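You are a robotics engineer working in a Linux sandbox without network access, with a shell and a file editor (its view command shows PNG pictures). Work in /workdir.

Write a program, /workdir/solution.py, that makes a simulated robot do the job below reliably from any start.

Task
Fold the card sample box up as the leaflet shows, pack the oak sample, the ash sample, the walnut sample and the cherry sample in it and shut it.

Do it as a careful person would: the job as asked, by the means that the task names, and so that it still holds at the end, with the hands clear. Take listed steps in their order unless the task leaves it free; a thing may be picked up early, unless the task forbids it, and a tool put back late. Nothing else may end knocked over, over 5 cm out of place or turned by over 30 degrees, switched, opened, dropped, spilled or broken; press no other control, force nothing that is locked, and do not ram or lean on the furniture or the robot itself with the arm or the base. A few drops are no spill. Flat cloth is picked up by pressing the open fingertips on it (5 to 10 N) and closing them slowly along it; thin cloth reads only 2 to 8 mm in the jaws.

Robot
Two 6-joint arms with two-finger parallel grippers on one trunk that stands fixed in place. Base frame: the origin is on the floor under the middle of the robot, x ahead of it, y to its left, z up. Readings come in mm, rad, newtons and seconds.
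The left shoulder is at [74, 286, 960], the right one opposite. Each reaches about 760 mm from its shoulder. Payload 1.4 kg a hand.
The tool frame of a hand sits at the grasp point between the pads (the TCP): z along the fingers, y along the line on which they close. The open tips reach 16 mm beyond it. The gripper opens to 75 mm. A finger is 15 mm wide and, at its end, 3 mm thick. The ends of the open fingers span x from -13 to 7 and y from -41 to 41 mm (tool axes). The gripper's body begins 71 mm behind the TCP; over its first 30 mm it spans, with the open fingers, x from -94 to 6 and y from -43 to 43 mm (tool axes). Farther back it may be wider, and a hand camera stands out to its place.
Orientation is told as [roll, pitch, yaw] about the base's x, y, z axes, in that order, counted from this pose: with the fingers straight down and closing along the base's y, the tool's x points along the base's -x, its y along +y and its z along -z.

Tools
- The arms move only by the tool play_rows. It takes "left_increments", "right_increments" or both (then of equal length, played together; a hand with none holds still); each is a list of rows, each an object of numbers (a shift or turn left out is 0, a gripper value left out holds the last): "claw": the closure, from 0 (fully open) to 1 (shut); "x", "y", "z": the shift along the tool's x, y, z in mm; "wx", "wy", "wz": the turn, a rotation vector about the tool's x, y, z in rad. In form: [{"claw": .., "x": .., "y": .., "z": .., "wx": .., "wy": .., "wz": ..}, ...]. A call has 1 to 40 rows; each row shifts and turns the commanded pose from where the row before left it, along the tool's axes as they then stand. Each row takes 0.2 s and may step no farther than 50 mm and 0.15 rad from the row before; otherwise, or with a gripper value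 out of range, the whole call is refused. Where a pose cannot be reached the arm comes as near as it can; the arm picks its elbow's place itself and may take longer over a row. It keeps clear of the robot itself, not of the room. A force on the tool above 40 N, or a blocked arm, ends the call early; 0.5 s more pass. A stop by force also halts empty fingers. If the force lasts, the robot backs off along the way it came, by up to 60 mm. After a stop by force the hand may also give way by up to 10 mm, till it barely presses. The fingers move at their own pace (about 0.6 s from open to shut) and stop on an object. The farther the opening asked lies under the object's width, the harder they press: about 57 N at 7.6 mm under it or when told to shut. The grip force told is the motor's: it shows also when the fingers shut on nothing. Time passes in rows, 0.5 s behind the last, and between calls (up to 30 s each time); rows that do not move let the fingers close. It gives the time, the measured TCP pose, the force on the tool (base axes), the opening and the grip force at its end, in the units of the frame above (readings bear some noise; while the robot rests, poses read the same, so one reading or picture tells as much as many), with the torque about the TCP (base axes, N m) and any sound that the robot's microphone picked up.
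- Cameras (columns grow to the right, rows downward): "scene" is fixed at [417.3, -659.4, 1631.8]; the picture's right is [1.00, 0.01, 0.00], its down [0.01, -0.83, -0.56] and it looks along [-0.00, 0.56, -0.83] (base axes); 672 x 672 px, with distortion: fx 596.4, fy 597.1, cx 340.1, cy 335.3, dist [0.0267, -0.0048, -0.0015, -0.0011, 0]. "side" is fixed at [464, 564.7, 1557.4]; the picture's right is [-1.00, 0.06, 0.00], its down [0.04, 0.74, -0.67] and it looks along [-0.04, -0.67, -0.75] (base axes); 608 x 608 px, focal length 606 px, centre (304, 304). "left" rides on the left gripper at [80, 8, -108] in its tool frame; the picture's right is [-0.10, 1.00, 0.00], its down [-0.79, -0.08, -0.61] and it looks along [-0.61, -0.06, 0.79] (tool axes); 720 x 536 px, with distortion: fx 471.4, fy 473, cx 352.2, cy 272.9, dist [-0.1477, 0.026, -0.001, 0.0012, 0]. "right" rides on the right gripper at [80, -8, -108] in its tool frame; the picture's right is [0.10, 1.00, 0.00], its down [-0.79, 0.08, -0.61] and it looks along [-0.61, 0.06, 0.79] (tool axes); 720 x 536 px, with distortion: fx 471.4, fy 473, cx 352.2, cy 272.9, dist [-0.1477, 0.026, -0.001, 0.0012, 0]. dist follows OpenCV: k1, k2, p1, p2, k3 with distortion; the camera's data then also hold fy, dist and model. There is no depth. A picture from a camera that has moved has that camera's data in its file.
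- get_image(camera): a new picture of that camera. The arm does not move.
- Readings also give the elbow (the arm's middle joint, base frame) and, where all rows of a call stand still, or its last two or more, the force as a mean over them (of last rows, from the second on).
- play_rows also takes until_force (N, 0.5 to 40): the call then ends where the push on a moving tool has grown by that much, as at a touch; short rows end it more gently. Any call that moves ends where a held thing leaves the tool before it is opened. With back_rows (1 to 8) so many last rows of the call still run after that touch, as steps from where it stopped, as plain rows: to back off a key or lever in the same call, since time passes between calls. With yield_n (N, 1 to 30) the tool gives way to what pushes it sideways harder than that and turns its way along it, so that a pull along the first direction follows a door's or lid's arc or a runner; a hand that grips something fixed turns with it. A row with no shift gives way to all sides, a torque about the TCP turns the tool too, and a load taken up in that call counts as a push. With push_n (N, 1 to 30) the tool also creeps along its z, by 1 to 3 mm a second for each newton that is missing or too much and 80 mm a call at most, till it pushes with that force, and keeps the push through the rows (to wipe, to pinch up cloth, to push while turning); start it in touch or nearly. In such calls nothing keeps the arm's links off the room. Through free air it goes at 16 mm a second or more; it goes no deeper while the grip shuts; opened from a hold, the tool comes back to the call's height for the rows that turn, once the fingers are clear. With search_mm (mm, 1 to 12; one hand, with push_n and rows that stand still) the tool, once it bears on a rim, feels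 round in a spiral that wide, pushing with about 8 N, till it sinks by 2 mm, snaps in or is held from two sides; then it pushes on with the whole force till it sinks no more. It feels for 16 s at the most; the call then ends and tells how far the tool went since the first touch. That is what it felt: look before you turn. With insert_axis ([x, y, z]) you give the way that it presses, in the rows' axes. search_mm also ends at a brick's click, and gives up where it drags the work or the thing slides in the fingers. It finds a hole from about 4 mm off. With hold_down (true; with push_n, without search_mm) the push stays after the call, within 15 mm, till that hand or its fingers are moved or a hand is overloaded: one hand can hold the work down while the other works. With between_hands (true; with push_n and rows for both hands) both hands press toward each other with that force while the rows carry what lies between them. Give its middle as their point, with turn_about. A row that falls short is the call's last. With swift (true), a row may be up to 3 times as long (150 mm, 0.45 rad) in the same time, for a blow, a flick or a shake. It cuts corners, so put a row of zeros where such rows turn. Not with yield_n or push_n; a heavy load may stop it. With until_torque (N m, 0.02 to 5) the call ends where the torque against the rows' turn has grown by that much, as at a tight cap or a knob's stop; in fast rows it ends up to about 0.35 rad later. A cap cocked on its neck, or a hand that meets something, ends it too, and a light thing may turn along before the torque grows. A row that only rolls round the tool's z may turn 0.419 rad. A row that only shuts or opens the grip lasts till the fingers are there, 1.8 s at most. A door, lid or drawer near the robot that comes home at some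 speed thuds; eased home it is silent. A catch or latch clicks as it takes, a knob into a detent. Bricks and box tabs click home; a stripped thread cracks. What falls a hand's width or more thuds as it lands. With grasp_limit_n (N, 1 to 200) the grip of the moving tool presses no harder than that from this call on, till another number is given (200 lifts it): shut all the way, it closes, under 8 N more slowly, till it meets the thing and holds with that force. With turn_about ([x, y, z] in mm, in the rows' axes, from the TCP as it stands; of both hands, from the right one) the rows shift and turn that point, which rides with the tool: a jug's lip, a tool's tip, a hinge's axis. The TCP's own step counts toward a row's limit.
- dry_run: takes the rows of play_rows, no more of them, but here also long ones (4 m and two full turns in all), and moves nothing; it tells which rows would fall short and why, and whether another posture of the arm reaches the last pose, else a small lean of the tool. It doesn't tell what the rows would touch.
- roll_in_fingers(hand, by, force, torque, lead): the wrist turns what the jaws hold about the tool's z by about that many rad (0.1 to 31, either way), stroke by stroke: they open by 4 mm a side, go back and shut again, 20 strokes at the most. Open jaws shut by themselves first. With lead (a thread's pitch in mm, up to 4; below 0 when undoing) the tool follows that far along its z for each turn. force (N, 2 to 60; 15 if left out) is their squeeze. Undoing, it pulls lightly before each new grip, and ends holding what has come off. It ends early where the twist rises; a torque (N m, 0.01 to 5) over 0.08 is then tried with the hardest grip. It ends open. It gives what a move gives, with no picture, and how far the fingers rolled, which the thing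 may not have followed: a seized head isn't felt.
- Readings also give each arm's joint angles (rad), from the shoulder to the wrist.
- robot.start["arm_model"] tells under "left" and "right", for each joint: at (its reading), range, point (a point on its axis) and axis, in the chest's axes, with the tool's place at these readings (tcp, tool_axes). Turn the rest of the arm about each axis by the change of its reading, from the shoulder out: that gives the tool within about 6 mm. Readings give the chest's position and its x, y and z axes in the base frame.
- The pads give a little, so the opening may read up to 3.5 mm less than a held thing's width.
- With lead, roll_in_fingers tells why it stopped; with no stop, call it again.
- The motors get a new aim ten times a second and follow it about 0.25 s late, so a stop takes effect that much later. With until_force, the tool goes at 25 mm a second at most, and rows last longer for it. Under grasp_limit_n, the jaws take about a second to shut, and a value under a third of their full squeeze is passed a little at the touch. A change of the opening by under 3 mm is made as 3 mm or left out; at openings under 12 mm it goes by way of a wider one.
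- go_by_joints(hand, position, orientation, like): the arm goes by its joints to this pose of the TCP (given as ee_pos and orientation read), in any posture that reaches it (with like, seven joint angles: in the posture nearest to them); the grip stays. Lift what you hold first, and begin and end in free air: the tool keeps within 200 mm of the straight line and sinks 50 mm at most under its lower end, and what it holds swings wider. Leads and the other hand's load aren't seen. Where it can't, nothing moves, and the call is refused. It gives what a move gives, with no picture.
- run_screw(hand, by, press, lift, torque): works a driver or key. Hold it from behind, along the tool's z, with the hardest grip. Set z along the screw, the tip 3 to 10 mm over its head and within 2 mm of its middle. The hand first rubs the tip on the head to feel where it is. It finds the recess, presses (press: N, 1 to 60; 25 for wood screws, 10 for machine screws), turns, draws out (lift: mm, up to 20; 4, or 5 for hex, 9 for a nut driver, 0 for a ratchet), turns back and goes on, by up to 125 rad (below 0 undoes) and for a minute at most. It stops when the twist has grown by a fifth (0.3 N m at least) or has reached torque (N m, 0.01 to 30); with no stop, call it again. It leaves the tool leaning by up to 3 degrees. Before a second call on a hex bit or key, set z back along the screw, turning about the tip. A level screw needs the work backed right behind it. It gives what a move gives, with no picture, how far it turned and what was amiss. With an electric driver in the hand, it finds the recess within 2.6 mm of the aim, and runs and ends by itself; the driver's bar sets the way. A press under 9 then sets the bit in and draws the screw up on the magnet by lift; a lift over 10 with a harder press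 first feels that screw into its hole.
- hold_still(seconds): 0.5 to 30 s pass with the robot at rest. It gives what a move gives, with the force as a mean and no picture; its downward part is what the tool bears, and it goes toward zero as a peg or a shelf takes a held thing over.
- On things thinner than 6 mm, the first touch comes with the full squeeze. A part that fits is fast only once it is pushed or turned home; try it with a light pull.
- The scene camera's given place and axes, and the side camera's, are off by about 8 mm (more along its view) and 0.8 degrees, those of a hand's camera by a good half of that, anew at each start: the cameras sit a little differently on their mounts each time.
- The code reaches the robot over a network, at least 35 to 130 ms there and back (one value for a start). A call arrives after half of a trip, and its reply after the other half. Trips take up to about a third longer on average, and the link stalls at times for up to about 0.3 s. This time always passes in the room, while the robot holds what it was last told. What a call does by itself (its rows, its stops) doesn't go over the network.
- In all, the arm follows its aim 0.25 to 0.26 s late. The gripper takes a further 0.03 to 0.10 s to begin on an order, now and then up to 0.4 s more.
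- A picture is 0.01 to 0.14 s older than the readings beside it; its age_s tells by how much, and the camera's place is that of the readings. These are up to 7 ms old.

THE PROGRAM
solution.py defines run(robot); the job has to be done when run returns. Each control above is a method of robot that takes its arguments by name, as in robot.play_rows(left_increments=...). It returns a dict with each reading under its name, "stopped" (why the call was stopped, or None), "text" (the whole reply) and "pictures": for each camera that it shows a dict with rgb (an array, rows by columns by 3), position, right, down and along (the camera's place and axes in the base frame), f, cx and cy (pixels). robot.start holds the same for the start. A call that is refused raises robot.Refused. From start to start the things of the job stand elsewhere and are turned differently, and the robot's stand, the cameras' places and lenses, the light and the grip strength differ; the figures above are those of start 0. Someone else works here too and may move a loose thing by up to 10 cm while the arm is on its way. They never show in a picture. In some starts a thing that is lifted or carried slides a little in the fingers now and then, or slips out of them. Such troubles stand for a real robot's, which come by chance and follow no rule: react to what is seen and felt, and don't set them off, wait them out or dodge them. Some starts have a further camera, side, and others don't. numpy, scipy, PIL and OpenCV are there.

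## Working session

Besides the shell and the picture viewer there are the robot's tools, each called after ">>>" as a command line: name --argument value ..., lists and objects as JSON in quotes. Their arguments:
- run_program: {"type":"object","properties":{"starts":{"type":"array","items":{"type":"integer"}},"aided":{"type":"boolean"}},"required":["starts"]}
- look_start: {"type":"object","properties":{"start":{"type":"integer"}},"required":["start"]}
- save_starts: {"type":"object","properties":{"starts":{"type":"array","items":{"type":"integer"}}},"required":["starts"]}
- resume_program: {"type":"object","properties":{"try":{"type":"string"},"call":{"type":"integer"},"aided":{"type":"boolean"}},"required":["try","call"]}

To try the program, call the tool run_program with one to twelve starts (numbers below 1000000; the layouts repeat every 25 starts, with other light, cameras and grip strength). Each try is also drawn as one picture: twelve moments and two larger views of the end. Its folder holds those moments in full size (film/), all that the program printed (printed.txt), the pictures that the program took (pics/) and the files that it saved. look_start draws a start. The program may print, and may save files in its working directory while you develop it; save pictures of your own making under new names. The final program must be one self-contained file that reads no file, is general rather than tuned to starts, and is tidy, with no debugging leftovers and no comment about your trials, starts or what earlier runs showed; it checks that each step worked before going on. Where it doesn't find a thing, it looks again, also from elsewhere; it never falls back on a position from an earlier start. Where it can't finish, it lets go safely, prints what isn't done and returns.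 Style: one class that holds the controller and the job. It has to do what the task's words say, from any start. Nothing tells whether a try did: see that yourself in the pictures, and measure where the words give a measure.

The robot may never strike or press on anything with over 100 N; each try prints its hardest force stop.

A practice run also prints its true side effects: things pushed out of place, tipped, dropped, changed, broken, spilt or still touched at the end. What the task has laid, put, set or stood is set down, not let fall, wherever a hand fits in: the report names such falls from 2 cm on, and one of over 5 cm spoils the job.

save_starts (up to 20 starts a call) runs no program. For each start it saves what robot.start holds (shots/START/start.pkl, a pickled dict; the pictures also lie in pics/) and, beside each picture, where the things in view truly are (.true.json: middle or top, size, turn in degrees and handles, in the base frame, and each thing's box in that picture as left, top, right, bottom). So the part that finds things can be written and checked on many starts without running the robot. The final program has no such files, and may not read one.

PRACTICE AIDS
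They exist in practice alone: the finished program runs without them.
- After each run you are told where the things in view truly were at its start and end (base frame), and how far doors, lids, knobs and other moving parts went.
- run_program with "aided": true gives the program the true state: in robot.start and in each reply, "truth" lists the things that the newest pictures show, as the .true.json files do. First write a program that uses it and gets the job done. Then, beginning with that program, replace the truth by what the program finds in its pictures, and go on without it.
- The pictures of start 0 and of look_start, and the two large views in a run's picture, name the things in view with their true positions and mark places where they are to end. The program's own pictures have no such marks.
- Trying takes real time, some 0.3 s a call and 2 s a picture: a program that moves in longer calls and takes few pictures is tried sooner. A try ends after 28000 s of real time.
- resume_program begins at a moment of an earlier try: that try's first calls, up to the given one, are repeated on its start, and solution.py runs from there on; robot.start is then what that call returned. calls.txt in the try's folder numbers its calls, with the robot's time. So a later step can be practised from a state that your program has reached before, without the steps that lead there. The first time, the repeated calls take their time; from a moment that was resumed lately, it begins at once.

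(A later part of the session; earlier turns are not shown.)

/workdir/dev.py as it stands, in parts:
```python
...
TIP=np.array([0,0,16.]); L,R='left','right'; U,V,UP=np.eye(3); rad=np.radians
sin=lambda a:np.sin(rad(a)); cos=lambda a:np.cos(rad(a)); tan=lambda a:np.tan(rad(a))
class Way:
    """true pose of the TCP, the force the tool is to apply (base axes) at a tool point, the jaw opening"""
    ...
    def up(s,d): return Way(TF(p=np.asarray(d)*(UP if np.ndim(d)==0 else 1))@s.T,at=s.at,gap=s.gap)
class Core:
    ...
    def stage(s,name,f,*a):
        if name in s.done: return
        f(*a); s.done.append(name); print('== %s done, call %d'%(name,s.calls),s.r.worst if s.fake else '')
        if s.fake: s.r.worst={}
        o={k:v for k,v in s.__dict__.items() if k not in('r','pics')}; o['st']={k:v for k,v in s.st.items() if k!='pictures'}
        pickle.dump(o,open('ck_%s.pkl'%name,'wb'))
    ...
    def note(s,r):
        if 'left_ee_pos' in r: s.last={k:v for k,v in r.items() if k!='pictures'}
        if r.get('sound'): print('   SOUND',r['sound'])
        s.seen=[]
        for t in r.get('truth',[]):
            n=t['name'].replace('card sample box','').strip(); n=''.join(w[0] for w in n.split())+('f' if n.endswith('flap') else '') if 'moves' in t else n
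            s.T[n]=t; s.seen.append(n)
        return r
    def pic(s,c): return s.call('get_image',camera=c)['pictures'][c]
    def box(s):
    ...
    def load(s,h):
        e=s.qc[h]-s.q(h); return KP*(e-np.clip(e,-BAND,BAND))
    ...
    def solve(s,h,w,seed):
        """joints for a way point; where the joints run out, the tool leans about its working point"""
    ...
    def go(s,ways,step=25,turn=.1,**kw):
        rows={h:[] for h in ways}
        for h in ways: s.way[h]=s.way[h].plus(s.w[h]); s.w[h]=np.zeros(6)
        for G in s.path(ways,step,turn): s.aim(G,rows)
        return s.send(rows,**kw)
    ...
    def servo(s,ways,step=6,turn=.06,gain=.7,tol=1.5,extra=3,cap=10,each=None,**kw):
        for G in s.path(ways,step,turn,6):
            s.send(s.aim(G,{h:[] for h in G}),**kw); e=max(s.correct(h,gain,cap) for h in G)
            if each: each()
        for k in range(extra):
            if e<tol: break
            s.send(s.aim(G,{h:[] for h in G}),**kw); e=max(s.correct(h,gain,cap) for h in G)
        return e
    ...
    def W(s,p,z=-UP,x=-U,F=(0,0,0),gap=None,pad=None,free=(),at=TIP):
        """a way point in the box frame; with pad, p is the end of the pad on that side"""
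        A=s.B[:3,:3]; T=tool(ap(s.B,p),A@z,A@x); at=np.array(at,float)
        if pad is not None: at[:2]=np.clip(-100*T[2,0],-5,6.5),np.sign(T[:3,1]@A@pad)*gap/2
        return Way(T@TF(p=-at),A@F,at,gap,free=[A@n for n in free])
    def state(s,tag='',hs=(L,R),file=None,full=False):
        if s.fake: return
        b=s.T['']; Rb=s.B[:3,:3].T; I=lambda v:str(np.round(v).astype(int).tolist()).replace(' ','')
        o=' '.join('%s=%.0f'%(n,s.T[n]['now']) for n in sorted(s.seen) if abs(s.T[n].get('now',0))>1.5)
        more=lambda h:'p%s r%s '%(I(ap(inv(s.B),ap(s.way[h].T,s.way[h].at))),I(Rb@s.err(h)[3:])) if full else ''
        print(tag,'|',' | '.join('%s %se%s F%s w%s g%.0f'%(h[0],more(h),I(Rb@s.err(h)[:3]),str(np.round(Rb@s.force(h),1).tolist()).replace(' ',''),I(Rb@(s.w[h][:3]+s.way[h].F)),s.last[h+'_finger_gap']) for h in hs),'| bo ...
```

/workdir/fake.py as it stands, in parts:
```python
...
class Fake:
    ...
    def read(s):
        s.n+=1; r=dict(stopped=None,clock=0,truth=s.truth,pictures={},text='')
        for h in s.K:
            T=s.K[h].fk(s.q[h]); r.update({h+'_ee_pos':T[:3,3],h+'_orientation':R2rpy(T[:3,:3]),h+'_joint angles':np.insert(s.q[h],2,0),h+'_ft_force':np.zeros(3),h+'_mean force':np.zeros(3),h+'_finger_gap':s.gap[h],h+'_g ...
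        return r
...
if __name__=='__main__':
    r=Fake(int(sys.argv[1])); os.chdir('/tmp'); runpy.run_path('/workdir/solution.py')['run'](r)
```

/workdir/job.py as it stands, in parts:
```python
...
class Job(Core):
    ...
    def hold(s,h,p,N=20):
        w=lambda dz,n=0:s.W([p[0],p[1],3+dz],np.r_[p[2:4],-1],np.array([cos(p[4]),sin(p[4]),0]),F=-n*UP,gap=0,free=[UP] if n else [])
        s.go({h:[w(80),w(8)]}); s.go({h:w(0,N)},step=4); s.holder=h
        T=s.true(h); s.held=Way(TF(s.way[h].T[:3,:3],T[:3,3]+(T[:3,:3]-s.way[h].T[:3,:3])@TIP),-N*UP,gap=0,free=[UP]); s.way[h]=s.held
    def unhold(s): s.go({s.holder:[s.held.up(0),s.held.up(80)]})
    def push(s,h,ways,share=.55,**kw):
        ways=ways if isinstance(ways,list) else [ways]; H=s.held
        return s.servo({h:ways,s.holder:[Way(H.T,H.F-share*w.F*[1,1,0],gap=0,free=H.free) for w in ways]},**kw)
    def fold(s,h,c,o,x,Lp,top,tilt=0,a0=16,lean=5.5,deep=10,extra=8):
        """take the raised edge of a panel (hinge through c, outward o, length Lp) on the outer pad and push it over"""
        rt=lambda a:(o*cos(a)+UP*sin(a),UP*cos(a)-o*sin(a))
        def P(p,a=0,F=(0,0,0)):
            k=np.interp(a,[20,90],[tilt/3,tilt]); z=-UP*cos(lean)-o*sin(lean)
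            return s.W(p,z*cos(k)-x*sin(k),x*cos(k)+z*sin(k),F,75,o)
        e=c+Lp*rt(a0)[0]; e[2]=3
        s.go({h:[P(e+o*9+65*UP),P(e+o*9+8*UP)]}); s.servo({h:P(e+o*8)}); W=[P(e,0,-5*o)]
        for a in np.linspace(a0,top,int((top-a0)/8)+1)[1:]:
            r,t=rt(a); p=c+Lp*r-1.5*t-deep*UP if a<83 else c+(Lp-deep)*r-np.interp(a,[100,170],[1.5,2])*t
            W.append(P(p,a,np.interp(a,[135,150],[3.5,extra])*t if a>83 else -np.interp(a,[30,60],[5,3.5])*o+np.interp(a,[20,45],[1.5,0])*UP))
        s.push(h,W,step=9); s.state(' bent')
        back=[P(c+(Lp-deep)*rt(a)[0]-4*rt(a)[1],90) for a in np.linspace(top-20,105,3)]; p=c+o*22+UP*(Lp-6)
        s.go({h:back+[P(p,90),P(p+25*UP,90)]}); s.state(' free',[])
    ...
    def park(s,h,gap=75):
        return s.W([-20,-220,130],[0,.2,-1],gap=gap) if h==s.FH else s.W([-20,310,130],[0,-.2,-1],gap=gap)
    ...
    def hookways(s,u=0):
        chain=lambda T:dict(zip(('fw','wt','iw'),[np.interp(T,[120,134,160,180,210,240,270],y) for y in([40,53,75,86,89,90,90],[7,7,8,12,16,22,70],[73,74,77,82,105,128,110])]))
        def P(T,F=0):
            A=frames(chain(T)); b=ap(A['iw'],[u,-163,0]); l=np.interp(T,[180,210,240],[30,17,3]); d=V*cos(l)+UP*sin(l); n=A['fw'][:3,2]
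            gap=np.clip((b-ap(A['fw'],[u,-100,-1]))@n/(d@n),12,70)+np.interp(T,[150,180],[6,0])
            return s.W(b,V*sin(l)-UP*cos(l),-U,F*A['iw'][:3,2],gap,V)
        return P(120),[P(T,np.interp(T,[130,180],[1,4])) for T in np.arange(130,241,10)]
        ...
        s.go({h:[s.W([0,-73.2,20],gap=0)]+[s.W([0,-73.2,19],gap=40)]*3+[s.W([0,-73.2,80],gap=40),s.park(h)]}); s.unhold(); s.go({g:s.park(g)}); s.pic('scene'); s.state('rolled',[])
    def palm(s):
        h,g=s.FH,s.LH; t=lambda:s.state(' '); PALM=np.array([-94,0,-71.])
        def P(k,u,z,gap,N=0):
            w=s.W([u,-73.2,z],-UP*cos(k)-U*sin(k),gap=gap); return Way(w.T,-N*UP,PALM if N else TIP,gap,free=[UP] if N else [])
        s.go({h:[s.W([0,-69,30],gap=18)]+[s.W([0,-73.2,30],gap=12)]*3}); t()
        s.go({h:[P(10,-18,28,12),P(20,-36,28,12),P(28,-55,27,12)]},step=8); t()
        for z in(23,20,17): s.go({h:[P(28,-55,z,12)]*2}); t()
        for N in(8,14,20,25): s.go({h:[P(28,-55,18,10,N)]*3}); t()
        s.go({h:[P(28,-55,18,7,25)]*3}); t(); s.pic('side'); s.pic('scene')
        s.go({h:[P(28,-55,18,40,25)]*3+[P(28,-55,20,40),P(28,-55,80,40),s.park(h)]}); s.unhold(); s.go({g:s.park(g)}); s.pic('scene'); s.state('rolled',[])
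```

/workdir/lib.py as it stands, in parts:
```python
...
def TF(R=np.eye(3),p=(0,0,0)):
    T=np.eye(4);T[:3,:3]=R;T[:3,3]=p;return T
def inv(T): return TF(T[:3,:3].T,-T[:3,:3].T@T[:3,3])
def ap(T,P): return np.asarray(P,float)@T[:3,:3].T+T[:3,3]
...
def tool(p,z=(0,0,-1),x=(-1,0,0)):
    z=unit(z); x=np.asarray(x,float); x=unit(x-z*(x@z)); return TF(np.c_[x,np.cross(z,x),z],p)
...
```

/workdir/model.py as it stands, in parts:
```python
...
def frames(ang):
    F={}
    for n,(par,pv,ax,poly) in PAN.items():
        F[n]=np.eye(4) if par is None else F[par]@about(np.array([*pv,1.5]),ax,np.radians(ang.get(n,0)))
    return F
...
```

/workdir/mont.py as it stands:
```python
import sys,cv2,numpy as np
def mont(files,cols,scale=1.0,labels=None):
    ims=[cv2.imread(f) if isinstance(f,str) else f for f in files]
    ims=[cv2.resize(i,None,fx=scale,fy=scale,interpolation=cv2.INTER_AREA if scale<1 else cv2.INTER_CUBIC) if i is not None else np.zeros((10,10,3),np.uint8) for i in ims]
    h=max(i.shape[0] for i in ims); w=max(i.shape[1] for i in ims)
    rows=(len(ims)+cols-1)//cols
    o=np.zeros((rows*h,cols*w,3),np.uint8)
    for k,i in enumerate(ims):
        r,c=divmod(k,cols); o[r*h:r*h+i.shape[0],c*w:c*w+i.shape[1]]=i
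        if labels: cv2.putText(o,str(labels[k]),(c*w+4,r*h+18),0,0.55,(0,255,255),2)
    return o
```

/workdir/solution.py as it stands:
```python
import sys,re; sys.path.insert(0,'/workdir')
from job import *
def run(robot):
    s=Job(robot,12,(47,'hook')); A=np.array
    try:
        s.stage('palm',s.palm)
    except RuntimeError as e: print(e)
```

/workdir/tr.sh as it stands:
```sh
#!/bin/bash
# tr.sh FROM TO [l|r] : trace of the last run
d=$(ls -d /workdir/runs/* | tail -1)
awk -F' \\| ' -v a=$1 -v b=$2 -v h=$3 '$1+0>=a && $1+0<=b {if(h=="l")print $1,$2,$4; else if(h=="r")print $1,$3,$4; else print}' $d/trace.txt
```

```bash
cd /workdir; ./tr.sh 394 404 r | cut -c1-75; ls runs/048_start12/pics; cat last.py; python3 - <<'E'
import cv2,glob,numpy as np
f=sorted(glob.glob('runs/048_start12/pics/*.png'))
a=[cv2.imread(x) for x in f if 'side' in x][-1]; b=[cv2.imread(x) for x in f if 'scene' in x][-2]
cv2.imwrite('v/a.png',np.hstack([cv2.resize(a[150:450,180:480],(600,600),interpolation=cv2.INTER_CUBIC),cv2.resize(b[220:520,180:480],(600,600),interpolation=cv2.INTER_CUBIC)]))
E
```

```text
394 r p[0,-73,30] r[1,0,0] e[-1,2,-1] F[0.0,-1.3,0.8] w[0,0,0] g14 box [0,1
395 r p[-55,-73,27] r[1,-11,-1] e[45,4,2] F[-7.5,0.1,-3.8] w[0,0,0] g13 box
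396 r p[-55,-73,23] r[1,-10,-1] e[43,4,5] F[-7.4,0.3,-6.0] w[0,0,0] g13 box
397 r p[-55,-73,20] r[1,-10,-1] e[42,4,6] F[-7.5,0.3,-6.8] w[0,0,0] g13 box
398 r p[-55,-73,17] r[1,-9,-1] e[39,4,6] F[-7.4,0.2,-7.0] w[0,0,0] g13 box 
399 r p[69,-73,51] r[2,-8,-1] e[29,-1,17] F[-4.3,0.9,-14.1] w[0,0,-8] g11 b
400 r p[69,-73,51] r[2,-8,-1] e[28,-1,16] F[-3.9,0.8,-20.2] w[0,0,-14] g11 
401 r p[69,-73,51] r[2,-8,-1] e[28,-1,17] F[-3.6,0.9,-26.4] w[0,0,-20] g11 
402 r p[69,-73,51] r[2,-7,-1] e[27,-1,13] F[-3.4,0.9,-30.7] w[0,0,-25] g11 
403 r p[69,-73,51] r[2,-7,0] e[27,0,13] F[-3.4,0.7,-30.9] w[0,0,-25] g9 box
404 r p[69,-73,51] r[2,-7,0] e[27,0,13] F[-3.4,0.7,-30.9] w[0,0,-25] g9 box
455_side.json
455_side.png
456_scene.json
456_scene.png
460_scene.json
460_scene.png
import glob,os,sys
from mont import *
def lastrun(): return sorted(glob.glob('/workdir/runs/*'),key=os.path.getmtime)[-1]
if __name__=='__main__':
    cam=sys.argv[1]; cols=int(sys.argv[2]); sc=float(sys.argv[3])
    f=[x for x in sorted(glob.glob(lastrun()+'/pics/*.png')) if any(c in os.path.basename(x) for c in cam.split(',')) and not os.path.basename(x).startswith('000')]
    if len(sys.argv)>4: f=eval('f['+sys.argv[4]+']')
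    cv2.imwrite('/workdir/v/a.png',mont(f,cols,sc,[os.path.basename(x)[:-4] for x in f]))
```

View /workdir/v/a.png

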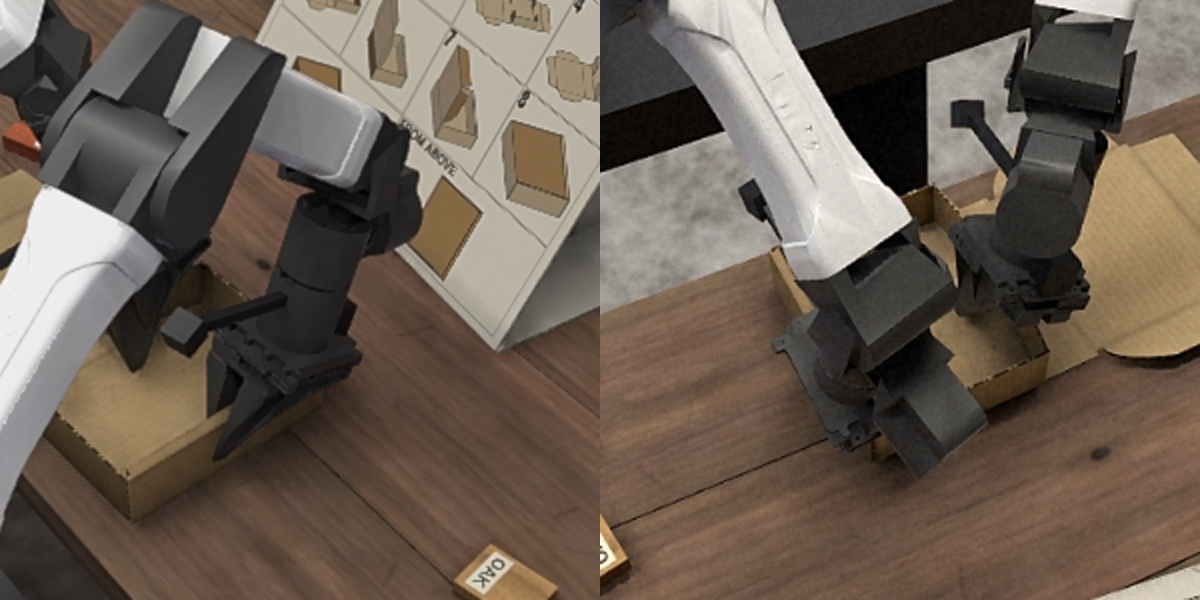

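```bash
cd /workdir
python3 - <<'E'
s=open('job.py').read()
a=s.index("    def palm(s):")
s=s[:a]+'''    def palm(s,u=-50):
        h,g=s.FH,s.LH; t=lambda:s.state(' '); PALM=np.array([-94,0,-71.])
        s.B=s.box(); s.go({k:s.park(k,0) for k in(h,g)}); s.hold(g,[-10,50,.11,-.6,172],14); s.B=s.box()
        a,c=s.hookways(u); s.go({h:[a.up(40),a]}); s.push(h,c[:-1],step=12,extra=0,cap=6); t()
        def P(k,v,z,gap,N=0):
            w=s.W([u,v,z],-UP*cos(k)-U*sin(k),gap=gap); return Way(w.T,-N*UP,PALM if N else TIP,gap,free=[UP] if N else [])
        s.push(h,[P(12,-67,30,26,0),P(24,-67,28,26,0),P(31,-67,27,26,0)],cap=6); t()
        for N in(8,16,24): s.go({h:[P(31,-67,25,26,N)]*2}); t()
        for gap in(22,19,16,13,10,7): s.go({h:[P(31,-73.2+(gap-9)/2.7,24,gap,24)]*3}); t()
        s.pic('side'); s.pic('scene')
        s.go({h:[P(31,-73,24,40,24)]*3+[P(31,-73,26,40),P(28,-73,80,40),s.park(h)]}); s.unhold(); s.go({g:s.park(g)}); s.pic('scene'); s.state('rolled',[])
'''
open('job.py','w').write(s)
s=open('solution.py').read()
s=s.replace("(47,'hook')","(45,'roll')")
open('solution.py','w').write(s)
E
python3 fake.py 12
```

```text
resume at call 368
UNREACH right [ 358.7 -178.1  764.2] [-5.3 -1.7  4.7 -0.2  0.7  0. ] [0.3, 1.13, 1.13, 1.4, 1.46, 0.18]
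```

```bash
cd /workdir; sed -i 's/    except RuntimeError as e: print(e)/    except RuntimeError as e: print(e); print(traceback.format_exc()[-900:] if s.fake else "",s.calls)/; s/import sys,re;/import sys,re,traceback;/' solution.py; python3 fake.py 12; python3 - <<'E'
from dev import *
import model
K=model.KIN['right']
for k in (15,20,25,28,31):
  for x in (320,340,360):
    G=tool([x,-178,765],-UP*cos(k)-U*sin(k))@TF(p=-TIP); q,e=model.solve('right',G); print(k,x,np.round(q,2).tolist(),round(e,1))
E
```

```text
resume at call 368
UNREACH right [ 358.7 -178.1  764.2] [-5.3 -1.7  4.7 -0.2  0.7  0. ] [0.3, 1.13, 1.13, 1.4, 1.46, 0.18]
^^^^^^^^^^^^^^^^^^^^^^^^^^^^^^^^^^^^^^^^^^^^^^^^^^^^^^^^^^^^^^^^^^^^^^^^^^^^^^^^^^^^^^^^^
  File "/workdir/dev.py", line 140, in servo
    s.send(s.aim(G,{h:[] for h in G}),**kw); e=max(s.correct(h,gain,cap) for h in G)
           ~~~~~^^^^^^^^^^^^^^^^^^^^^
  File "/workdir/dev.py", line 127, in aim
    K=s.kin[h]; q,tau=s.solve(h,w.plus(s.w[h]),s.qd[h]); s.fr[h]=np.clip(s.fr[h]+(q-s.qd[h])/.003,-1,1); s.qd[h]=q; s.way[h]=w
                      ~~~~~~~^^^^^^^^^^^^^^^^^^^^^^^^^^
  File "/workdir/dev.py", line 78, in solve
    if np.linalg.norm(e[:3])>2 or s.leaned>s.maxlean: raise RuntimeError('UNREACH %s %s %s %s'%(h,p,e,np.round(q,2).tolist()))
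                                                      ^^^^^^^^^^^^^^^^^^^^^^^^^^^^^^^^^^^^^^^^^^^^^^^^^^^^^^^^^^^^^^^^^^^^^^^^
RuntimeError: UNREACH right [ 358.7 -178.1  764.2] [-5.3 -1.7  4.7 -0.2  0.7  0. ] [0.3, 1.13, 1.13, 1.4, 1.46, 0.18]
 400
15 320 [0.34, 0.71, 1.78, 0.9, 1.49, 0.33] 0.0
15 340 [0.32, 0.77, 1.67, 0.95, 1.49, 0.31] 0.0
15 360 [0.3, 0.83, 1.56, 1.01, 1.49, 0.29] 0.0
20 320 [0.32, 0.79, 1.68, 1.01, 1.46, 0.31] 0.0
20 340 [0.31, 0.85, 1.56, 1.06, 1.47, 0.29] 0.0
20 360 [0.29, 0.92, 1.43, 1.13, 1.47, 0.28] 0.0
25 320 [0.31, 0.88, 1.57, 1.11, 1.44, 0.29] 0.0
25 340 [0.3, 0.94, 1.44, 1.18, 1.45, 0.27] 0.0
25 360 [0.29, 1.01, 1.3, 1.25, 1.45, 0.26] 0.0
28 320 [0.31, 0.93, 1.5, 1.18, 1.43, 0.27] 0.0
28 340 [0.29, 0.99, 1.37, 1.25, 1.43, 0.26] 0.0
28 360 [0.28, 1.07, 1.22, 1.32, 1.44, 0.25] 0.0
31 320 [0.3, 0.98, 1.43, 1.25, 1.42, 0.26] 0.0
31 340 [0.29, 1.05, 1.29, 1.32, 1.42, 0.25] 0.0
31 360 [0.28, 1.13, 1.13, 1.4, 1.43, 0.24] 0.0
```

```bash
cd /workdir; python3 - <<'E'
s=open('job.py').read()
s=s.replace("def palm(s,u=-50)","def palm(s,u=-68)").replace("P(24,-67,28,26,0),P(31,-67,27,26,0)","P(22,-67,28,26,0),P(29,-67,26,26,0)").replace("P(31,","P(29,").replace("P(28,-73,80,40)","P(20,-73,80,40)")
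open('job.py','w').write(s)
E
python3 fake.py 12
```

```text
resume at call 368
== palm done, call 415 {}
```

>>> resume_program --try "048_start12" --call 368 --aided true

```text
start 12: the program ran to its end; ended at 548 s after 50 calls; force stops 0; side effects: none; picture: runs/049_start12/film.png
truly, at the start (base frame, mm): card sample box middle [445.0, -132.0, 741.0], turned 14.0 degrees; oak sample middle [467.0, -399.0, 748.0], turned -169.0 degrees; card sample box inside top [445.0, -130.0, 743.0], turned 14.0 degrees; ash sample middle [367.0, -400.0, 748.0], turned 130.0 degrees; walnut sample middle [411.0, 349.0, 748.0], turned 45.0 degrees; cherry sample middle [485.0, 234.0, 748.0], turned 20.0 degrees; card sample box left side middle [333.0, -160.0, 741.0], turned to 0.0 degrees (shut 90.0, open 0.0); card sample box left front ear middle [358.0, -259.0, 741.0], turned to -0.0 degrees (shut 90.0, open 0.0); card sample box front wall middle [470.0, -229.0, 741.0], turned to -0.0 degrees (shut 90.0, open 0.0); card sample box left lid wing middle [294.0, 36.0, 741.0], turned to 0.0 degrees (shut 90.0, open 0.0); card sample box left back ear middle [308.0, -63.0, 741.0], turned to 0.0 degrees (shut 90.0, open 0.0); card sample box wall top middle [477.0, -256.0, 741.0], turned to -0.0 degrees (shut 90.0, open 0.0); card sample box inner wall middle [483.0, -282.0, 741.0], turned to 0.0 degrees (shut 90.0, open 0.0); card sample box lid middle [397.0, 59.0, 741.0], turned to 0.0 degrees (shut 90.0, open 0.0); card sample box back wall middle [420.0, -34.0, 741.0], turned to -0.0 degrees (shut 90.0, open 0.0); card sample box lid flap middle [374.0, 147.0, 741.0], turned to 0.0 degrees (shut 90.0, open 0.0)
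truly, at the end (base frame, mm): card sample box middle [392.0, -108.0, 742.0], turned 4.0 degrees; oak sample middle [467.0, -399.0, 748.0], turned -169.0 degrees; card sample box inside top [392.0, -106.0, 743.0], turned 4.0 degrees; ash sample middle [367.0, -400.0, 748.0], turned 130.0 degrees; walnut sample middle [411.0, 349.0, 748.0], turned 45.0 degrees; cherry sample middle [485.0, 234.0, 748.0], turned 20.0 degrees; card sample box lid flap middle [369.0, 178.0, 747.0], turned to 17.0 degrees (shut 90.0, open 0.0); card sample box wall top middle [400.0, -212.0, 784.0], turned to 41.2 degrees (shut 90.0, open 0.0); card sample box inner wall middle [398.0, -189.0, 792.0], turned to 73.6 degrees (shut 90.0, open 0.0); card sample box front wall middle [399.0, -199.0, 761.0], turned to 53.7 degrees (shut 90.0, open 0.0); card sample box lid middle [376.0, 88.0, 741.0], turned to -0.0 degrees (shut 90.0, open 0.0); card sample box left front ear middle [333.0, -189.0, 768.0], turned to 84.0 degrees (shut 90.0, open 0.0); card sample box left lid wing middle [272.0, 83.0, 748.0], turned to 19.5 degrees (shut 90.0, open 0.0); card sample box right front ear middle [462.0, -179.0, 768.0], turned to 84.0 degrees (shut 90.0, open 0.0); card sample box right lid wing middle [480.0, 99.0, 747.0], turned to 16.4 degrees (shut 90.0, open 0.0); card sample box back wall middle [384.0, -8.0, 742.0], turned to 0.0 degrees (shut 90.0, open 0.0)
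truly, parts that move: card sample box left side turns from 90 (shut) to 0 (open) degrees: 0 at the start, 0 to 87.6 on the way, 85.2 at the end; card sample box left front ear turns from 90 (shut) to 0 (open) degrees: -0 at the start, -0 to 89.9 on the way, 84 at the end; card sample box front wall turns from 90 (shut) to 0 (open) degrees: -0 at the start, -0 to 90.6 on the way, 53.7 at the end; card sample box left lid wing turns from 90 (shut) to 0 (open) degrees: 0 at the start, 0 to 19.5 on the way, 19.5 at the end; card sample box left back ear turns from 90 (shut) to 0 (open) degrees: 0 at the start, 0 to 82.9 on the way, 82.8 at the end; card sample box wall top turns from 90 (shut) to 0 (open) degrees: -0 at the start, -0 to 50.2 on the way, 41.2 at the end; card sample box inner wall turns from 90 (shut) to 0 (open) degrees: 0 at the start, 0 to 128.1 on the way, 73.6 at the end; card sample box lid turns from 90 (shut) to 0 (open) degrees: 0 at the start, 0 to 0 on the way, -0 at the end
  | l e[0,1,0] F[1.6,-0.7,-15.8] w[1,0,-14] g0 | r e[0,2,0] F[0.1,-1.8,-1.7] w[0,-1,-2] g27 | box [0,0,1] 5  fw=90 iw=122 lbe=83 lfe=90 ls=85 rbe=81 rfe=90 rs=85 wt=16
  | l e[-1,1,-1] F[3.2,-2.8,-14.0] w[3,-3,-14] g0 | r e[0,1,6] F[-1.5,-0.6,-5.6] w[-2,-1,-6] g26 | box [0,0,1] 5  fw=90 iw=127 lbe=83 lfe=90 ls=86 rbe=81 rfe=90 rs=86 wt=16
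  | l e[-1,1,-1] F[3.2,-2.8,-14.0] w[3,-3,-14] g0 | r e[0,1,8] F[-0.5,-0.3,-10.5] w[0,0,-8] g26 | box [0,0,1] 5  fw=90 iw=127 lbe=83 lfe=90 ls=86 rbe=81 rfe=90 rs=86 wt=16
  | l e[-1,1,0] F[3.2,-2.8,-13.9] w[3,-3,-14] g0 | r e[0,1,8] F[-1.0,-0.3,-19.7] w[0,0,-16] g26 | box [0,0,1] 5  fw=90 iw=127 lbe=83 lfe=90 ls=86 rbe=81 rfe=90 rs=86 wt=16
  | l e[-1,1,0] F[3.2,-2.8,-14.0] w[3,-3,-14] g0 | r e[-2,0,4] F[-1.3,-0.4,-27.6] w[0,0,-24] g26 | box [0,0,1] 5  fw=90 iw=127 lbe=83 lfe=90 ls=86 rbe=81 rfe=90 rs=86 wt=16
  | l e[-1,1,-1] F[3.2,-2.8,-13.8] w[3,-3,-14] g0 | r e[-2,3,5] F[-1.0,-1.3,-28.5] w[0,0,-24] g23 | box [0,0,1] 5  fw=90 iw=128 lbe=83 lfe=90 ls=86 rbe=81 rfe=90 rs=86 wt=18
  | l e[-1,1,0] F[3.2,-2.8,-13.9] w[3,-3,-14] g0 | r e[-2,5,5] F[-0.8,-1.9,-28.4] w[0,0,-24] g22 | box [0,0,1] 5  fw=90 iw=128 lbe=83 lfe=90 ls=86 rbe=81 rfe=90 rs=86 wt=20
  | l e[-1,1,0] F[3.2,-2.8,-13.9] w[3,-3,-14] g0 | r e[-2,5,7] F[-0.6,-2.0,-28.5] w[0,0,-24] g18 | box [0,0,1] 5  fw=90 iw=127 lbe=83 lfe=90 ls=87 rbe=81 rfe=90 rs=87 wt=27
  | l e[-1,1,0] F[3.2,-2.9,-13.9] w[3,-3,-14] g0 | r e[-1,4,9] F[-0.6,-1.9,-28.8] w[0,0,-24] g16 | box [0,0,1] 5  fw=90 iw=126 lbe=83 lfe=90 ls=87 rbe=81 rfe=90 rs=87 wt=35
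  | l e[0,1,0] F[3.2,-2.9,-13.9] w[3,-3,-14] g0 | r e[-1,4,8] F[-0.5,-1.9,-28.3] w[0,0,-24] g13 | box [0,0,1] 4  fw=90 iw=124 lbe=83 lfe=90 ls=87 rbe=81 rfe=90 rs=87 wt=43
  | l e[0,1,0] F[3.2,-2.8,-13.7] w[3,-3,-14] g0 | r e[-1,4,8] F[-0.4,-2.0,-27.7] w[0,0,-24] g10 | box [0,-1,1] 4  fw=91 iw=124 lbe=83 lfe=90 ls=88 rbe=81 rfe=90 rs=88 wt=50
rolled |  | box [1,-1,2] 4  fw=54 iw=74 lfe=84 lff=17 llw=20 rfe=84 rlw=16 wt=41
== palm done, call 418
```

```bash
cd /workdir
python3 - <<'E'
s=open('job.py').read()
a=s.index("        for N in(8,16,24): s.go({h:[P(29")
s=s[:a]+'''        s.go({h:[P(29,-67,25,26,24)]*2}); t()
    def click(s,u=-68):
        h,g=s.FH,s.LH; t=lambda:s.state(' ',[h]); PALM=np.array([-94,0,-71.])
        def P(k,v,z,gap,N=0):
            w=s.W([u,v,z],-UP*cos(k)-U*sin(k),gap=gap); return Way(w.T,-N*UP,PALM if N else TIP,gap,free=[UP] if N else [])
        for gap in(16,7,14,18,22,14,18,10,16,5,14,3): s.go({h:[P(29,-73.2+(gap-9)/3.5,24,gap,24)]*4}); t()
        s.pic('side')
        s.go({h:[P(29,-73,24,40,24)]*3+[P(29,-73,26,40),P(20,-73,80,40),s.park(h)]}); s.unhold(); s.go({g:s.park(g)}); s.pic('scene'); s.state('rolled',[])
'''
open('job.py','w').write(s)
s=open('solution.py').read()
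s=s.replace("s.stage('palm',s.palm)","s.stage('palm',s.palm); s.stage('click',s.click)")
open('solution.py','w').write(s)
E
python3 fake.py 12
```

```text
resume at call 368
== palm done, call 401 {}
== click done, call 418 {}
```

>>> resume_program --try "049_start12" --call 368 --aided true

```text
start 12: the program ran to its end; ended at 559 s after 54 calls; force stops 0; side effects: none; picture: runs/050_start12/film.png
truly, at the start (base frame, mm): card sample box middle [445.0, -132.0, 741.0], turned 14.0 degrees; oak sample middle [467.0, -399.0, 748.0], turned -169.0 degrees; card sample box inside top [445.0, -130.0, 743.0], turned 14.0 degrees; ash sample middle [367.0, -400.0, 748.0], turned 130.0 degrees; walnut sample middle [411.0, 349.0, 748.0], turned 45.0 degrees; cherry sample middle [485.0, 234.0, 748.0], turned 20.0 degrees; card sample box left side middle [333.0, -160.0, 741.0], turned to 0.0 degrees (shut 90.0, open 0.0); card sample box left front ear middle [358.0, -259.0, 741.0], turned to -0.0 degrees (shut 90.0, open 0.0); card sample box front wall middle [470.0, -229.0, 741.0], turned to -0.0 degrees (shut 90.0, open 0.0); card sample box left lid wing middle [294.0, 36.0, 741.0], turned to 0.0 degrees (shut 90.0, open 0.0); card sample box left back ear middle [308.0, -63.0, 741.0], turned to 0.0 degrees (shut 90.0, open 0.0); card sample box wall top middle [477.0, -256.0, 741.0], turned to -0.0 degrees (shut 90.0, open 0.0); card sample box inner wall middle [483.0, -282.0, 741.0], turned to 0.0 degrees (shut 90.0, open 0.0); card sample box lid middle [397.0, 59.0, 741.0], turned to 0.0 degrees (shut 90.0, open 0.0); card sample box back wall middle [420.0, -34.0, 741.0], turned to -0.0 degrees (shut 90.0, open 0.0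); card sample box lid flap middle [374.0, 147.0, 741.0], turned to 0.0 degrees (shut 90.0, open 0.0)
truly, at the end (base frame, mm): card sample box middle [391.0, -107.0, 742.0], turned 4.0 degrees; oak sample middle [467.0, -399.0, 748.0], turned -169.0 degrees; card sample box inside top [391.0, -105.0, 743.0], turned 4.0 degrees; ash sample middle [367.0, -400.0, 748.0], turned 130.0 degrees; walnut sample middle [411.0, 349.0, 748.0], turned 45.0 degrees; cherry sample middle [485.0, 234.0, 748.0], turned 20.0 degrees; card sample box lid flap middle [369.0, 179.0, 747.0], turned to 17.0 degrees (shut 90.0, open 0.0); card sample box wall top middle [397.0, -180.0, 790.0], turned to 89.5 degrees (shut 90.0, open 0.0); card sample box lid middle [376.0, 89.0, 742.0], turned to -0.0 degrees (shut 90.0, open 0.0); card sample box front wall middle [397.0, -183.0, 766.0], turned to 89.4 degrees (shut 90.0, open 0.0); card sample box left lid wing middle [271.0, 84.0, 748.0], turned to 19.5 degrees (shut 90.0, open 0.0); card sample box right front ear middle [459.0, -175.0, 766.0], turned to 89.6 degrees (shut 90.0, open 0.0); card sample box right lid wing middle [480.0, 100.0, 747.0], turned to 16.4 degrees (shut 90.0, open 0.0); card sample box back wall middle [383.0, -6.0, 742.0], turned to 0.0 degrees (shut 90.0, open 0.0); card sample box left side middle [299.0, -114.0, 766.0], turned to 89.3 degrees (shut 90.0, open 0.0); card sample box left back ear middle [320.0, -35.0, 766.0], turned to 82.8 degrees (shut 90.0, open 0.0)
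truly, parts that move: card sample box left side turns from 90 (shut) to 0 (open) degrees: 0 at the start, 0 to 89.3 on the way, 89.3 at the end; card sample box left front ear turns from 90 (shut) to 0 (open) degrees: -0 at the start, -0 to 90.5 on the way, 89.6 at the end; card sample box front wall turns from 90 (shut) to 0 (open) degrees: -0 at the start, -0 to 90.7 on the way, 89.4 at the end; card sample box left lid wing turns from 90 (shut) to 0 (open) degrees: 0 at the start, 0 to 19.5 on the way, 19.5 at the end; card sample box left back ear turns from 90 (shut) to 0 (open) degrees: 0 at the start, 0 to 82.9 on the way, 82.8 at the end; card sample box wall top turns from 90 (shut) to 0 (open) degrees: -0 at the start, -0 to 89.5 on the way, 89.5 at the end; card sample box inner wall turns from 90 (shut) to 0 (open) degrees: 0 at the start, 0 to 127.7 on the way, 89.7 at the end; card sample box lid turns from 90 (shut) to 0 (open) degrees: 0 at the start, 0 to 0 on the way, -0 at the end
  ( stopped in row 1 (right hand): the held thing left the tool; )
  | l e[2,1,-1] F[1.4,-0.7,-13.5] w[1,-1,-14] g0 | r e[-1,2,1] F[0.1,-1.4,-3.5] w[0,-1,-3] g26 | box [0,0,1] 5  fw=90 iw=122 lbe=83 lfe=90 ls=85 rbe=81 rfe=90 rs=85 wt=15
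  | l e[0,0,-1] F[-0.7,-0.1,-10.8] w[-1,-1,-14] g0 | r e[0,1,6] F[-1.3,-0.7,-5.3] w[-2,-1,-6] g26 | box [0,0,1] 5  fw=90 iw=126 lbe=83 lfe=90 ls=86 rbe=81 rfe=90 rs=86 wt=17
  | l e[0,0,-1] F[-0.7,-0.1,-10.8] w[-1,-1,-14] g0 | r e[-2,0,4] F[-1.4,-0.2,-27.0] w[0,0,-24] g26 | box [0,0,1] 5  fw=90 iw=126 lbe=83 lfe=90 ls=86 rbe=81 rfe=90 rs=86 wt=17
== palm done, call 405 
  | r e[-2,6,6] F[-0.7,-2.4,-28.4] w[0,0,-24] g19 | box [0,0,1] 5  fw=90 iw=128 lbe=83 lfe=90 ls=87 rbe=81 rfe=90 rs=87 wt=25
  | r e[-1,5,7] F[-0.5,-2.4,-28.3] w[0,0,-24] g13 | box [0,0,1] 5  fw=90 iw=126 lbe=83 lfe=90 ls=87 rbe=81 rfe=90 rs=87 wt=40
  | r e[-1,2,7] F[-0.8,-0.9,-27.7] w[0,0,-24] g9 | box [0,0,1] 5  fw=91 iw=124 lbe=83 lfe=90 ls=88 rbe=81 rfe=90 rs=88 wt=53
  | r e[-2,-1,4] F[-1.1,0.2,-26.7] w[0,0,-24] g18 | box [0,0,1] 5  fw=90 iw=102 lbe=83 lfe=90 ls=88 rbe=81 rfe=90 rs=88 wt=71
  | r e[-1,-3,4] F[-1.3,0.8,-27.2] w[0,0,-24] g22 | box [0,0,1] 5  fw=90 iw=103 lbe=83 lfe=90 ls=88 rbe=81 rfe=90 rs=88 wt=70
  | r e[0,0,6] F[-0.9,-0.6,-27.6] w[0,0,-24] g14 | box [0,0,1] 5  fw=89 iw=96 lbe=83 lfe=90 ls=88 rbe=81 rfe=90 rs=88 wt=74
  | r e[-1,-3,5] F[-1.1,0.4,-26.9] w[0,0,-24] g18 | box [0,0,1] 5  fw=89 iw=96 lbe=83 lfe=90 ls=88 rbe=81 rfe=90 rs=88 wt=74
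  | r e[0,2,6] F[-0.9,-1.3,-28.3] w[0,0,-24] g13 | box [0,0,1] 5  fw=89 iw=99 lbe=83 lfe=90 ls=88 rbe=81 rfe=90 rs=88 wt=73
  | r e[-1,0,6] F[-1.0,-0.3,-27.2] w[0,0,-24] g16 | box [0,0,1] 5  fw=89 iw=99 lbe=83 lfe=90 ls=88 rbe=81 rfe=90 rs=88 wt=73
  | r e[0,3,6] F[-0.7,-1.9,-28.3] w[0,0,-24] g9 | box [0,0,1] 5  fw=90 iw=110 lbe=83 lfe=90 ls=88 rbe=81 rfe=90 rs=88 wt=70
  | r e[-1,1,4] F[-1.0,-0.4,-26.4] w[0,0,-24] g14 | box [0,0,1] 5  fw=90 iw=92 lbe=83 lfe=90 ls=89 rbe=81 rfe=90 rs=89 wt=88
  | r e[0,3,4] F[-0.8,-1.8,-27.9] w[0,0,-24] g9 | box [0,0,1] 4  fw=90 iw=91 lbe=83 lfe=90 ls=89 rbe=81 rfe=90 rs=89 wt=89
rolled |  | box [0,0,2] 4  fw=89 iw=90 lfe=90 lff=17 llw=20 rfe=90 rlw=16 wt=90
== click done, call 422
```

```bash
cd /workdir
grep -il -e sound -e click runs/*/printed.txt runs/*/calls.txt | head; tail -12 runs/050_start12/calls.txt; ls runs/050_start12/pics; python3 - <<'E'
import pickle,cv2,glob,numpy as np
o=pickle.load(open('runs/050_start12/ck_click.pkl','rb')); print([k for k in o['last']]); print(o['last']['text'][:1500])
f=sorted(glob.glob('runs/050_start12/pics/*.png'))
a=[cv2.imread(x) for x in f if 'side' in x][-1]; b=[cv2.imread(x) for x in f if 'scene' in x][-1]
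cv2.imwrite('v/a.png',np.hstack([cv2.resize(a[150:450,180:480],(600,600),interpolation=cv2.INTER_CUBIC),cv2.resize(b[220:520,280:580],(600,600),interpolation=cv2.INTER_CUBIC)]))
E
```

```text
runs/047_start12/printed.txt
runs/050_start12/printed.txt
411 540.2 s play_rows
412 541.6 s play_rows
413 543.0 s play_rows
414 544.4 s play_rows
415 546.3 s play_rows
416 547.7 s play_rows
417 549.1 s play_rows
418 549.2 s get_image
419 553.7 s play_rows
420 555.9 s play_rows
421 558.7 s play_rows
422 558.8 s get_image
417_scene.json
417_scene.png
469_side.json
469_side.png
473_scene.json
473_scene.png
['stopped', 'text', 'clock', 'left_ee_pos', 'left_orientation', 'left_ft_force', 'left_moment', 'left_finger_gap', 'left_grasp_force', 'left_joint angles', 'left_elbow', 'right_ee_pos', 'right_orientation', 'right_ft_force', 'right_moment', 'right_finger_gap', 'right_grasp_force', 'right_joint angles', 'right_elbow', "left joints allow a turn about the tool's z of", 'chest position', 'chest axes', 'truth']
clock: 558.7
left_ee_pos: [341.5, 203.4, 885.0]
left_orientation: [-0.147, -0.007, 0.087]
left_ft_force: [0.9, -1.1, -3.3]
left_moment: [-0.05, -0.08, 0.01]
left_finger_gap: 75.1
left_grasp_force: 0.1
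left_joint angles: [0.209, 0.271, 0.0, 1.909, 0.913, 1.433, 0.3]
left_elbow: [148.8, 281.1, 1214.1]
right_ee_pos: [391.7, -328.9, 887.9]
right_orientation: [0.202, 0.054, 0.061]
right_ft_force: [0.4, 0.2, -1.9]
right_moment: [-0.01, 0.03, -0.05]
right_finger_gap: 75.1
right_grasp_force: 0.1
right_joint angles: [-0.152, 0.536, 0.0, 1.538, 1.166, 1.386, -0.216]
right_elbow: [212.9, -323.0, 1187.1]
left joints allow a turn about the tool's z of: [2.443, -1.745]
chest position: [-0.1, -0.0, 960.0]
chest axes: [[1.0, 0.0, 0.0], [0.0, 1.0, 0.0], [0.0, 0.0, 1.0]]
```

View /workdir/v/a.png

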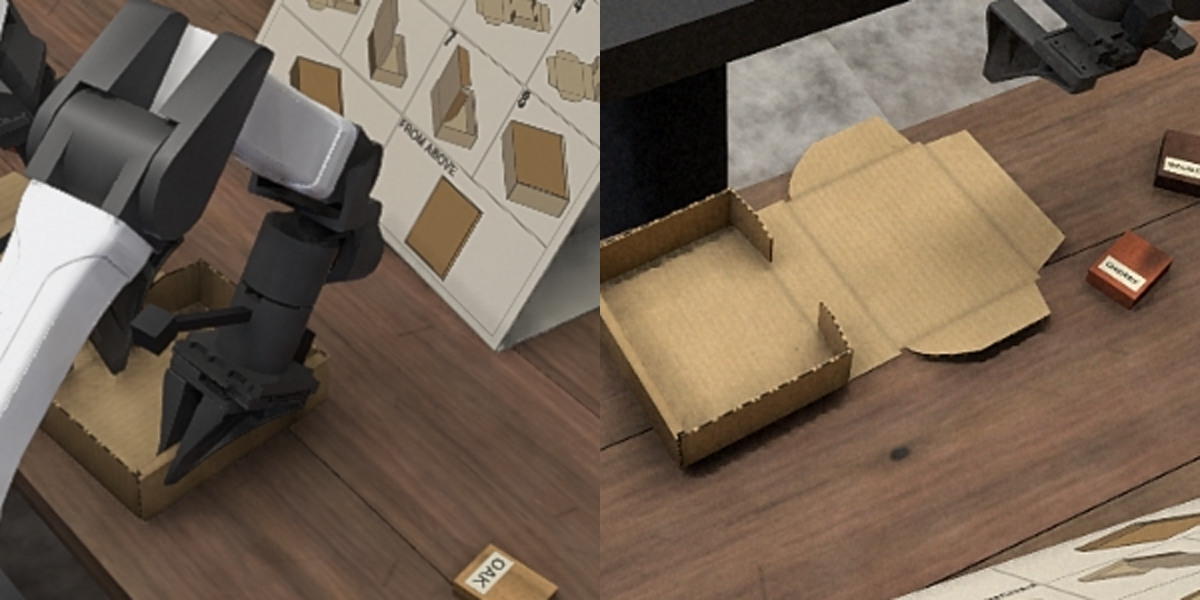

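```bash
cd /workdir
python3 - <<'E'
s=open('dev.py').read()
s=s.replace("        if r.get('sound'): print('   SOUND',r['sound'])\n","        for l in r.get('text','').split('\\n'):\n            if re.search('sound|click|hear|thud|micro',l): print('   SOUND',l[:150])\n")
open('dev.py','w').write(s)
s=open('job.py').read()
s=s.replace("back=[P(c+(Lp-deep)*rt(a)[0]-4*rt(a)[1],90) for a in np.linspace(top-20,105,3)]; p=c+o*22+UP*(Lp-6)","end=min(105,.57*top+12); back=[P(c+(Lp-deep)*rt(a)[0]-4*rt(a)[1],90) for a in np.linspace(top-20,end,3)]; p=c+o*(22+max(0,Lp*cos(.5*top)-10))+UP*(Lp-6)")
s+='''    def wings(s):
        h,g=s.LH,s.FH; A=np.array; s.B=s.box(); s.go({k:s.park(k,0) for k in(h,g)}); s.go({g:s.W([0,0,100],[0,.7,-1],gap=0)}); s.hold(g,[0,138,0,.75,215],19); s.B=s.box()
        for sg in(1,-1):
            s.go({h:s.W([sg*80,250,100],x=V,gap=75)}); s.fold(h,A([sg*87,232,1.5]),sg*U,V,40,166,extra=4,deep=8); s.B=s.box()
        s.go({h:[s.W([-50,270,100],x=V,gap=75),s.W([0,280,100],gap=75)]}); s.fold(h,A([0,267.6,1.5]),V,-U,40.7,112,deep=8)
        s.go({h:s.park(h)}); s.unhold(); s.go({g:s.W([0,0,110],[0,.7,-1],gap=0)}); s.pic('scene'); s.state('wings',[])
    def lift(s):
        h,g=s.LH,s.FH; s.B=s.box(); s.hold(g,[0,-30,0,.6,190],12); s.B=s.box()
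        def P(a,F=0,off=0):
            l=np.interp(a,[0,40,90],[25,35,35]); ang={'bw':a,'lff':63}; pt=np.interp(a,[0,25,50],[277,269,258])
            w=s.W(ap(frames(ang)['l'],[0,267.6,0])+[0,0,np.interp(a,[0,15,90],[3,-14,-16])],-V*sin(l)-UP*cos(l),gap=0); e=ap(s.B@frames(ang)['l'],[0,269,0]); n=w.T[:3,1]*np.sign(w.T[2,1])
            Q=ap(s.B@frames(ang)['lff'],[[0,v,0] for v in np.arange(267,308,2.)]); Q=ap(inv(w.T),Q); Q=Q[Q[:,2]<16]
            d=(np.interp(Q[:,2],[-34,-10,16],[16.5,7,2.4])-Q[:,1]*np.sign(w.T[2,1])).max(); w.T=TF(p=-(d+off)*n)@w.T
            return w
        a=P(0,0,12); s.go({h:[a.up(70),a.up(15)]}); s.servo({h:a})
        for A in([0,4,8,12],[16,22,30],[40,50,60],[70,80,90,95]): s.push(h,[P(a) for a in A],step=14,extra=0,cap=5); s.state(' ',[h])
        s.pic('side'); s.go({h:[P(a,0,5) for a in(80,70,60,50,40)]+[P(40,0,30),s.park(h).up([0,20,60])]}); s.unhold(); s.go({g:s.park(g)}); s.pic('scene'); s.state('lifted',[])
'''
open('job.py','w').write(s)
s=open('solution.py').read()
s=s.replace("s.stage('palm',s.palm); s.stage('click',s.click)","s.stage('wings',s.wings); s.stage('lift',s.lift)").replace("(45,'roll')","(50,'click')")
open('solution.py','w').write(s)
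E
python3 fake.py 12
```

```text
resume at call 422
== wings done, call 496 {'arms': (0, (8, 10), 'call 427'), 'cmd arms': (23, (15, 17), 'call 472')}
== lift done, call 536 {}
```

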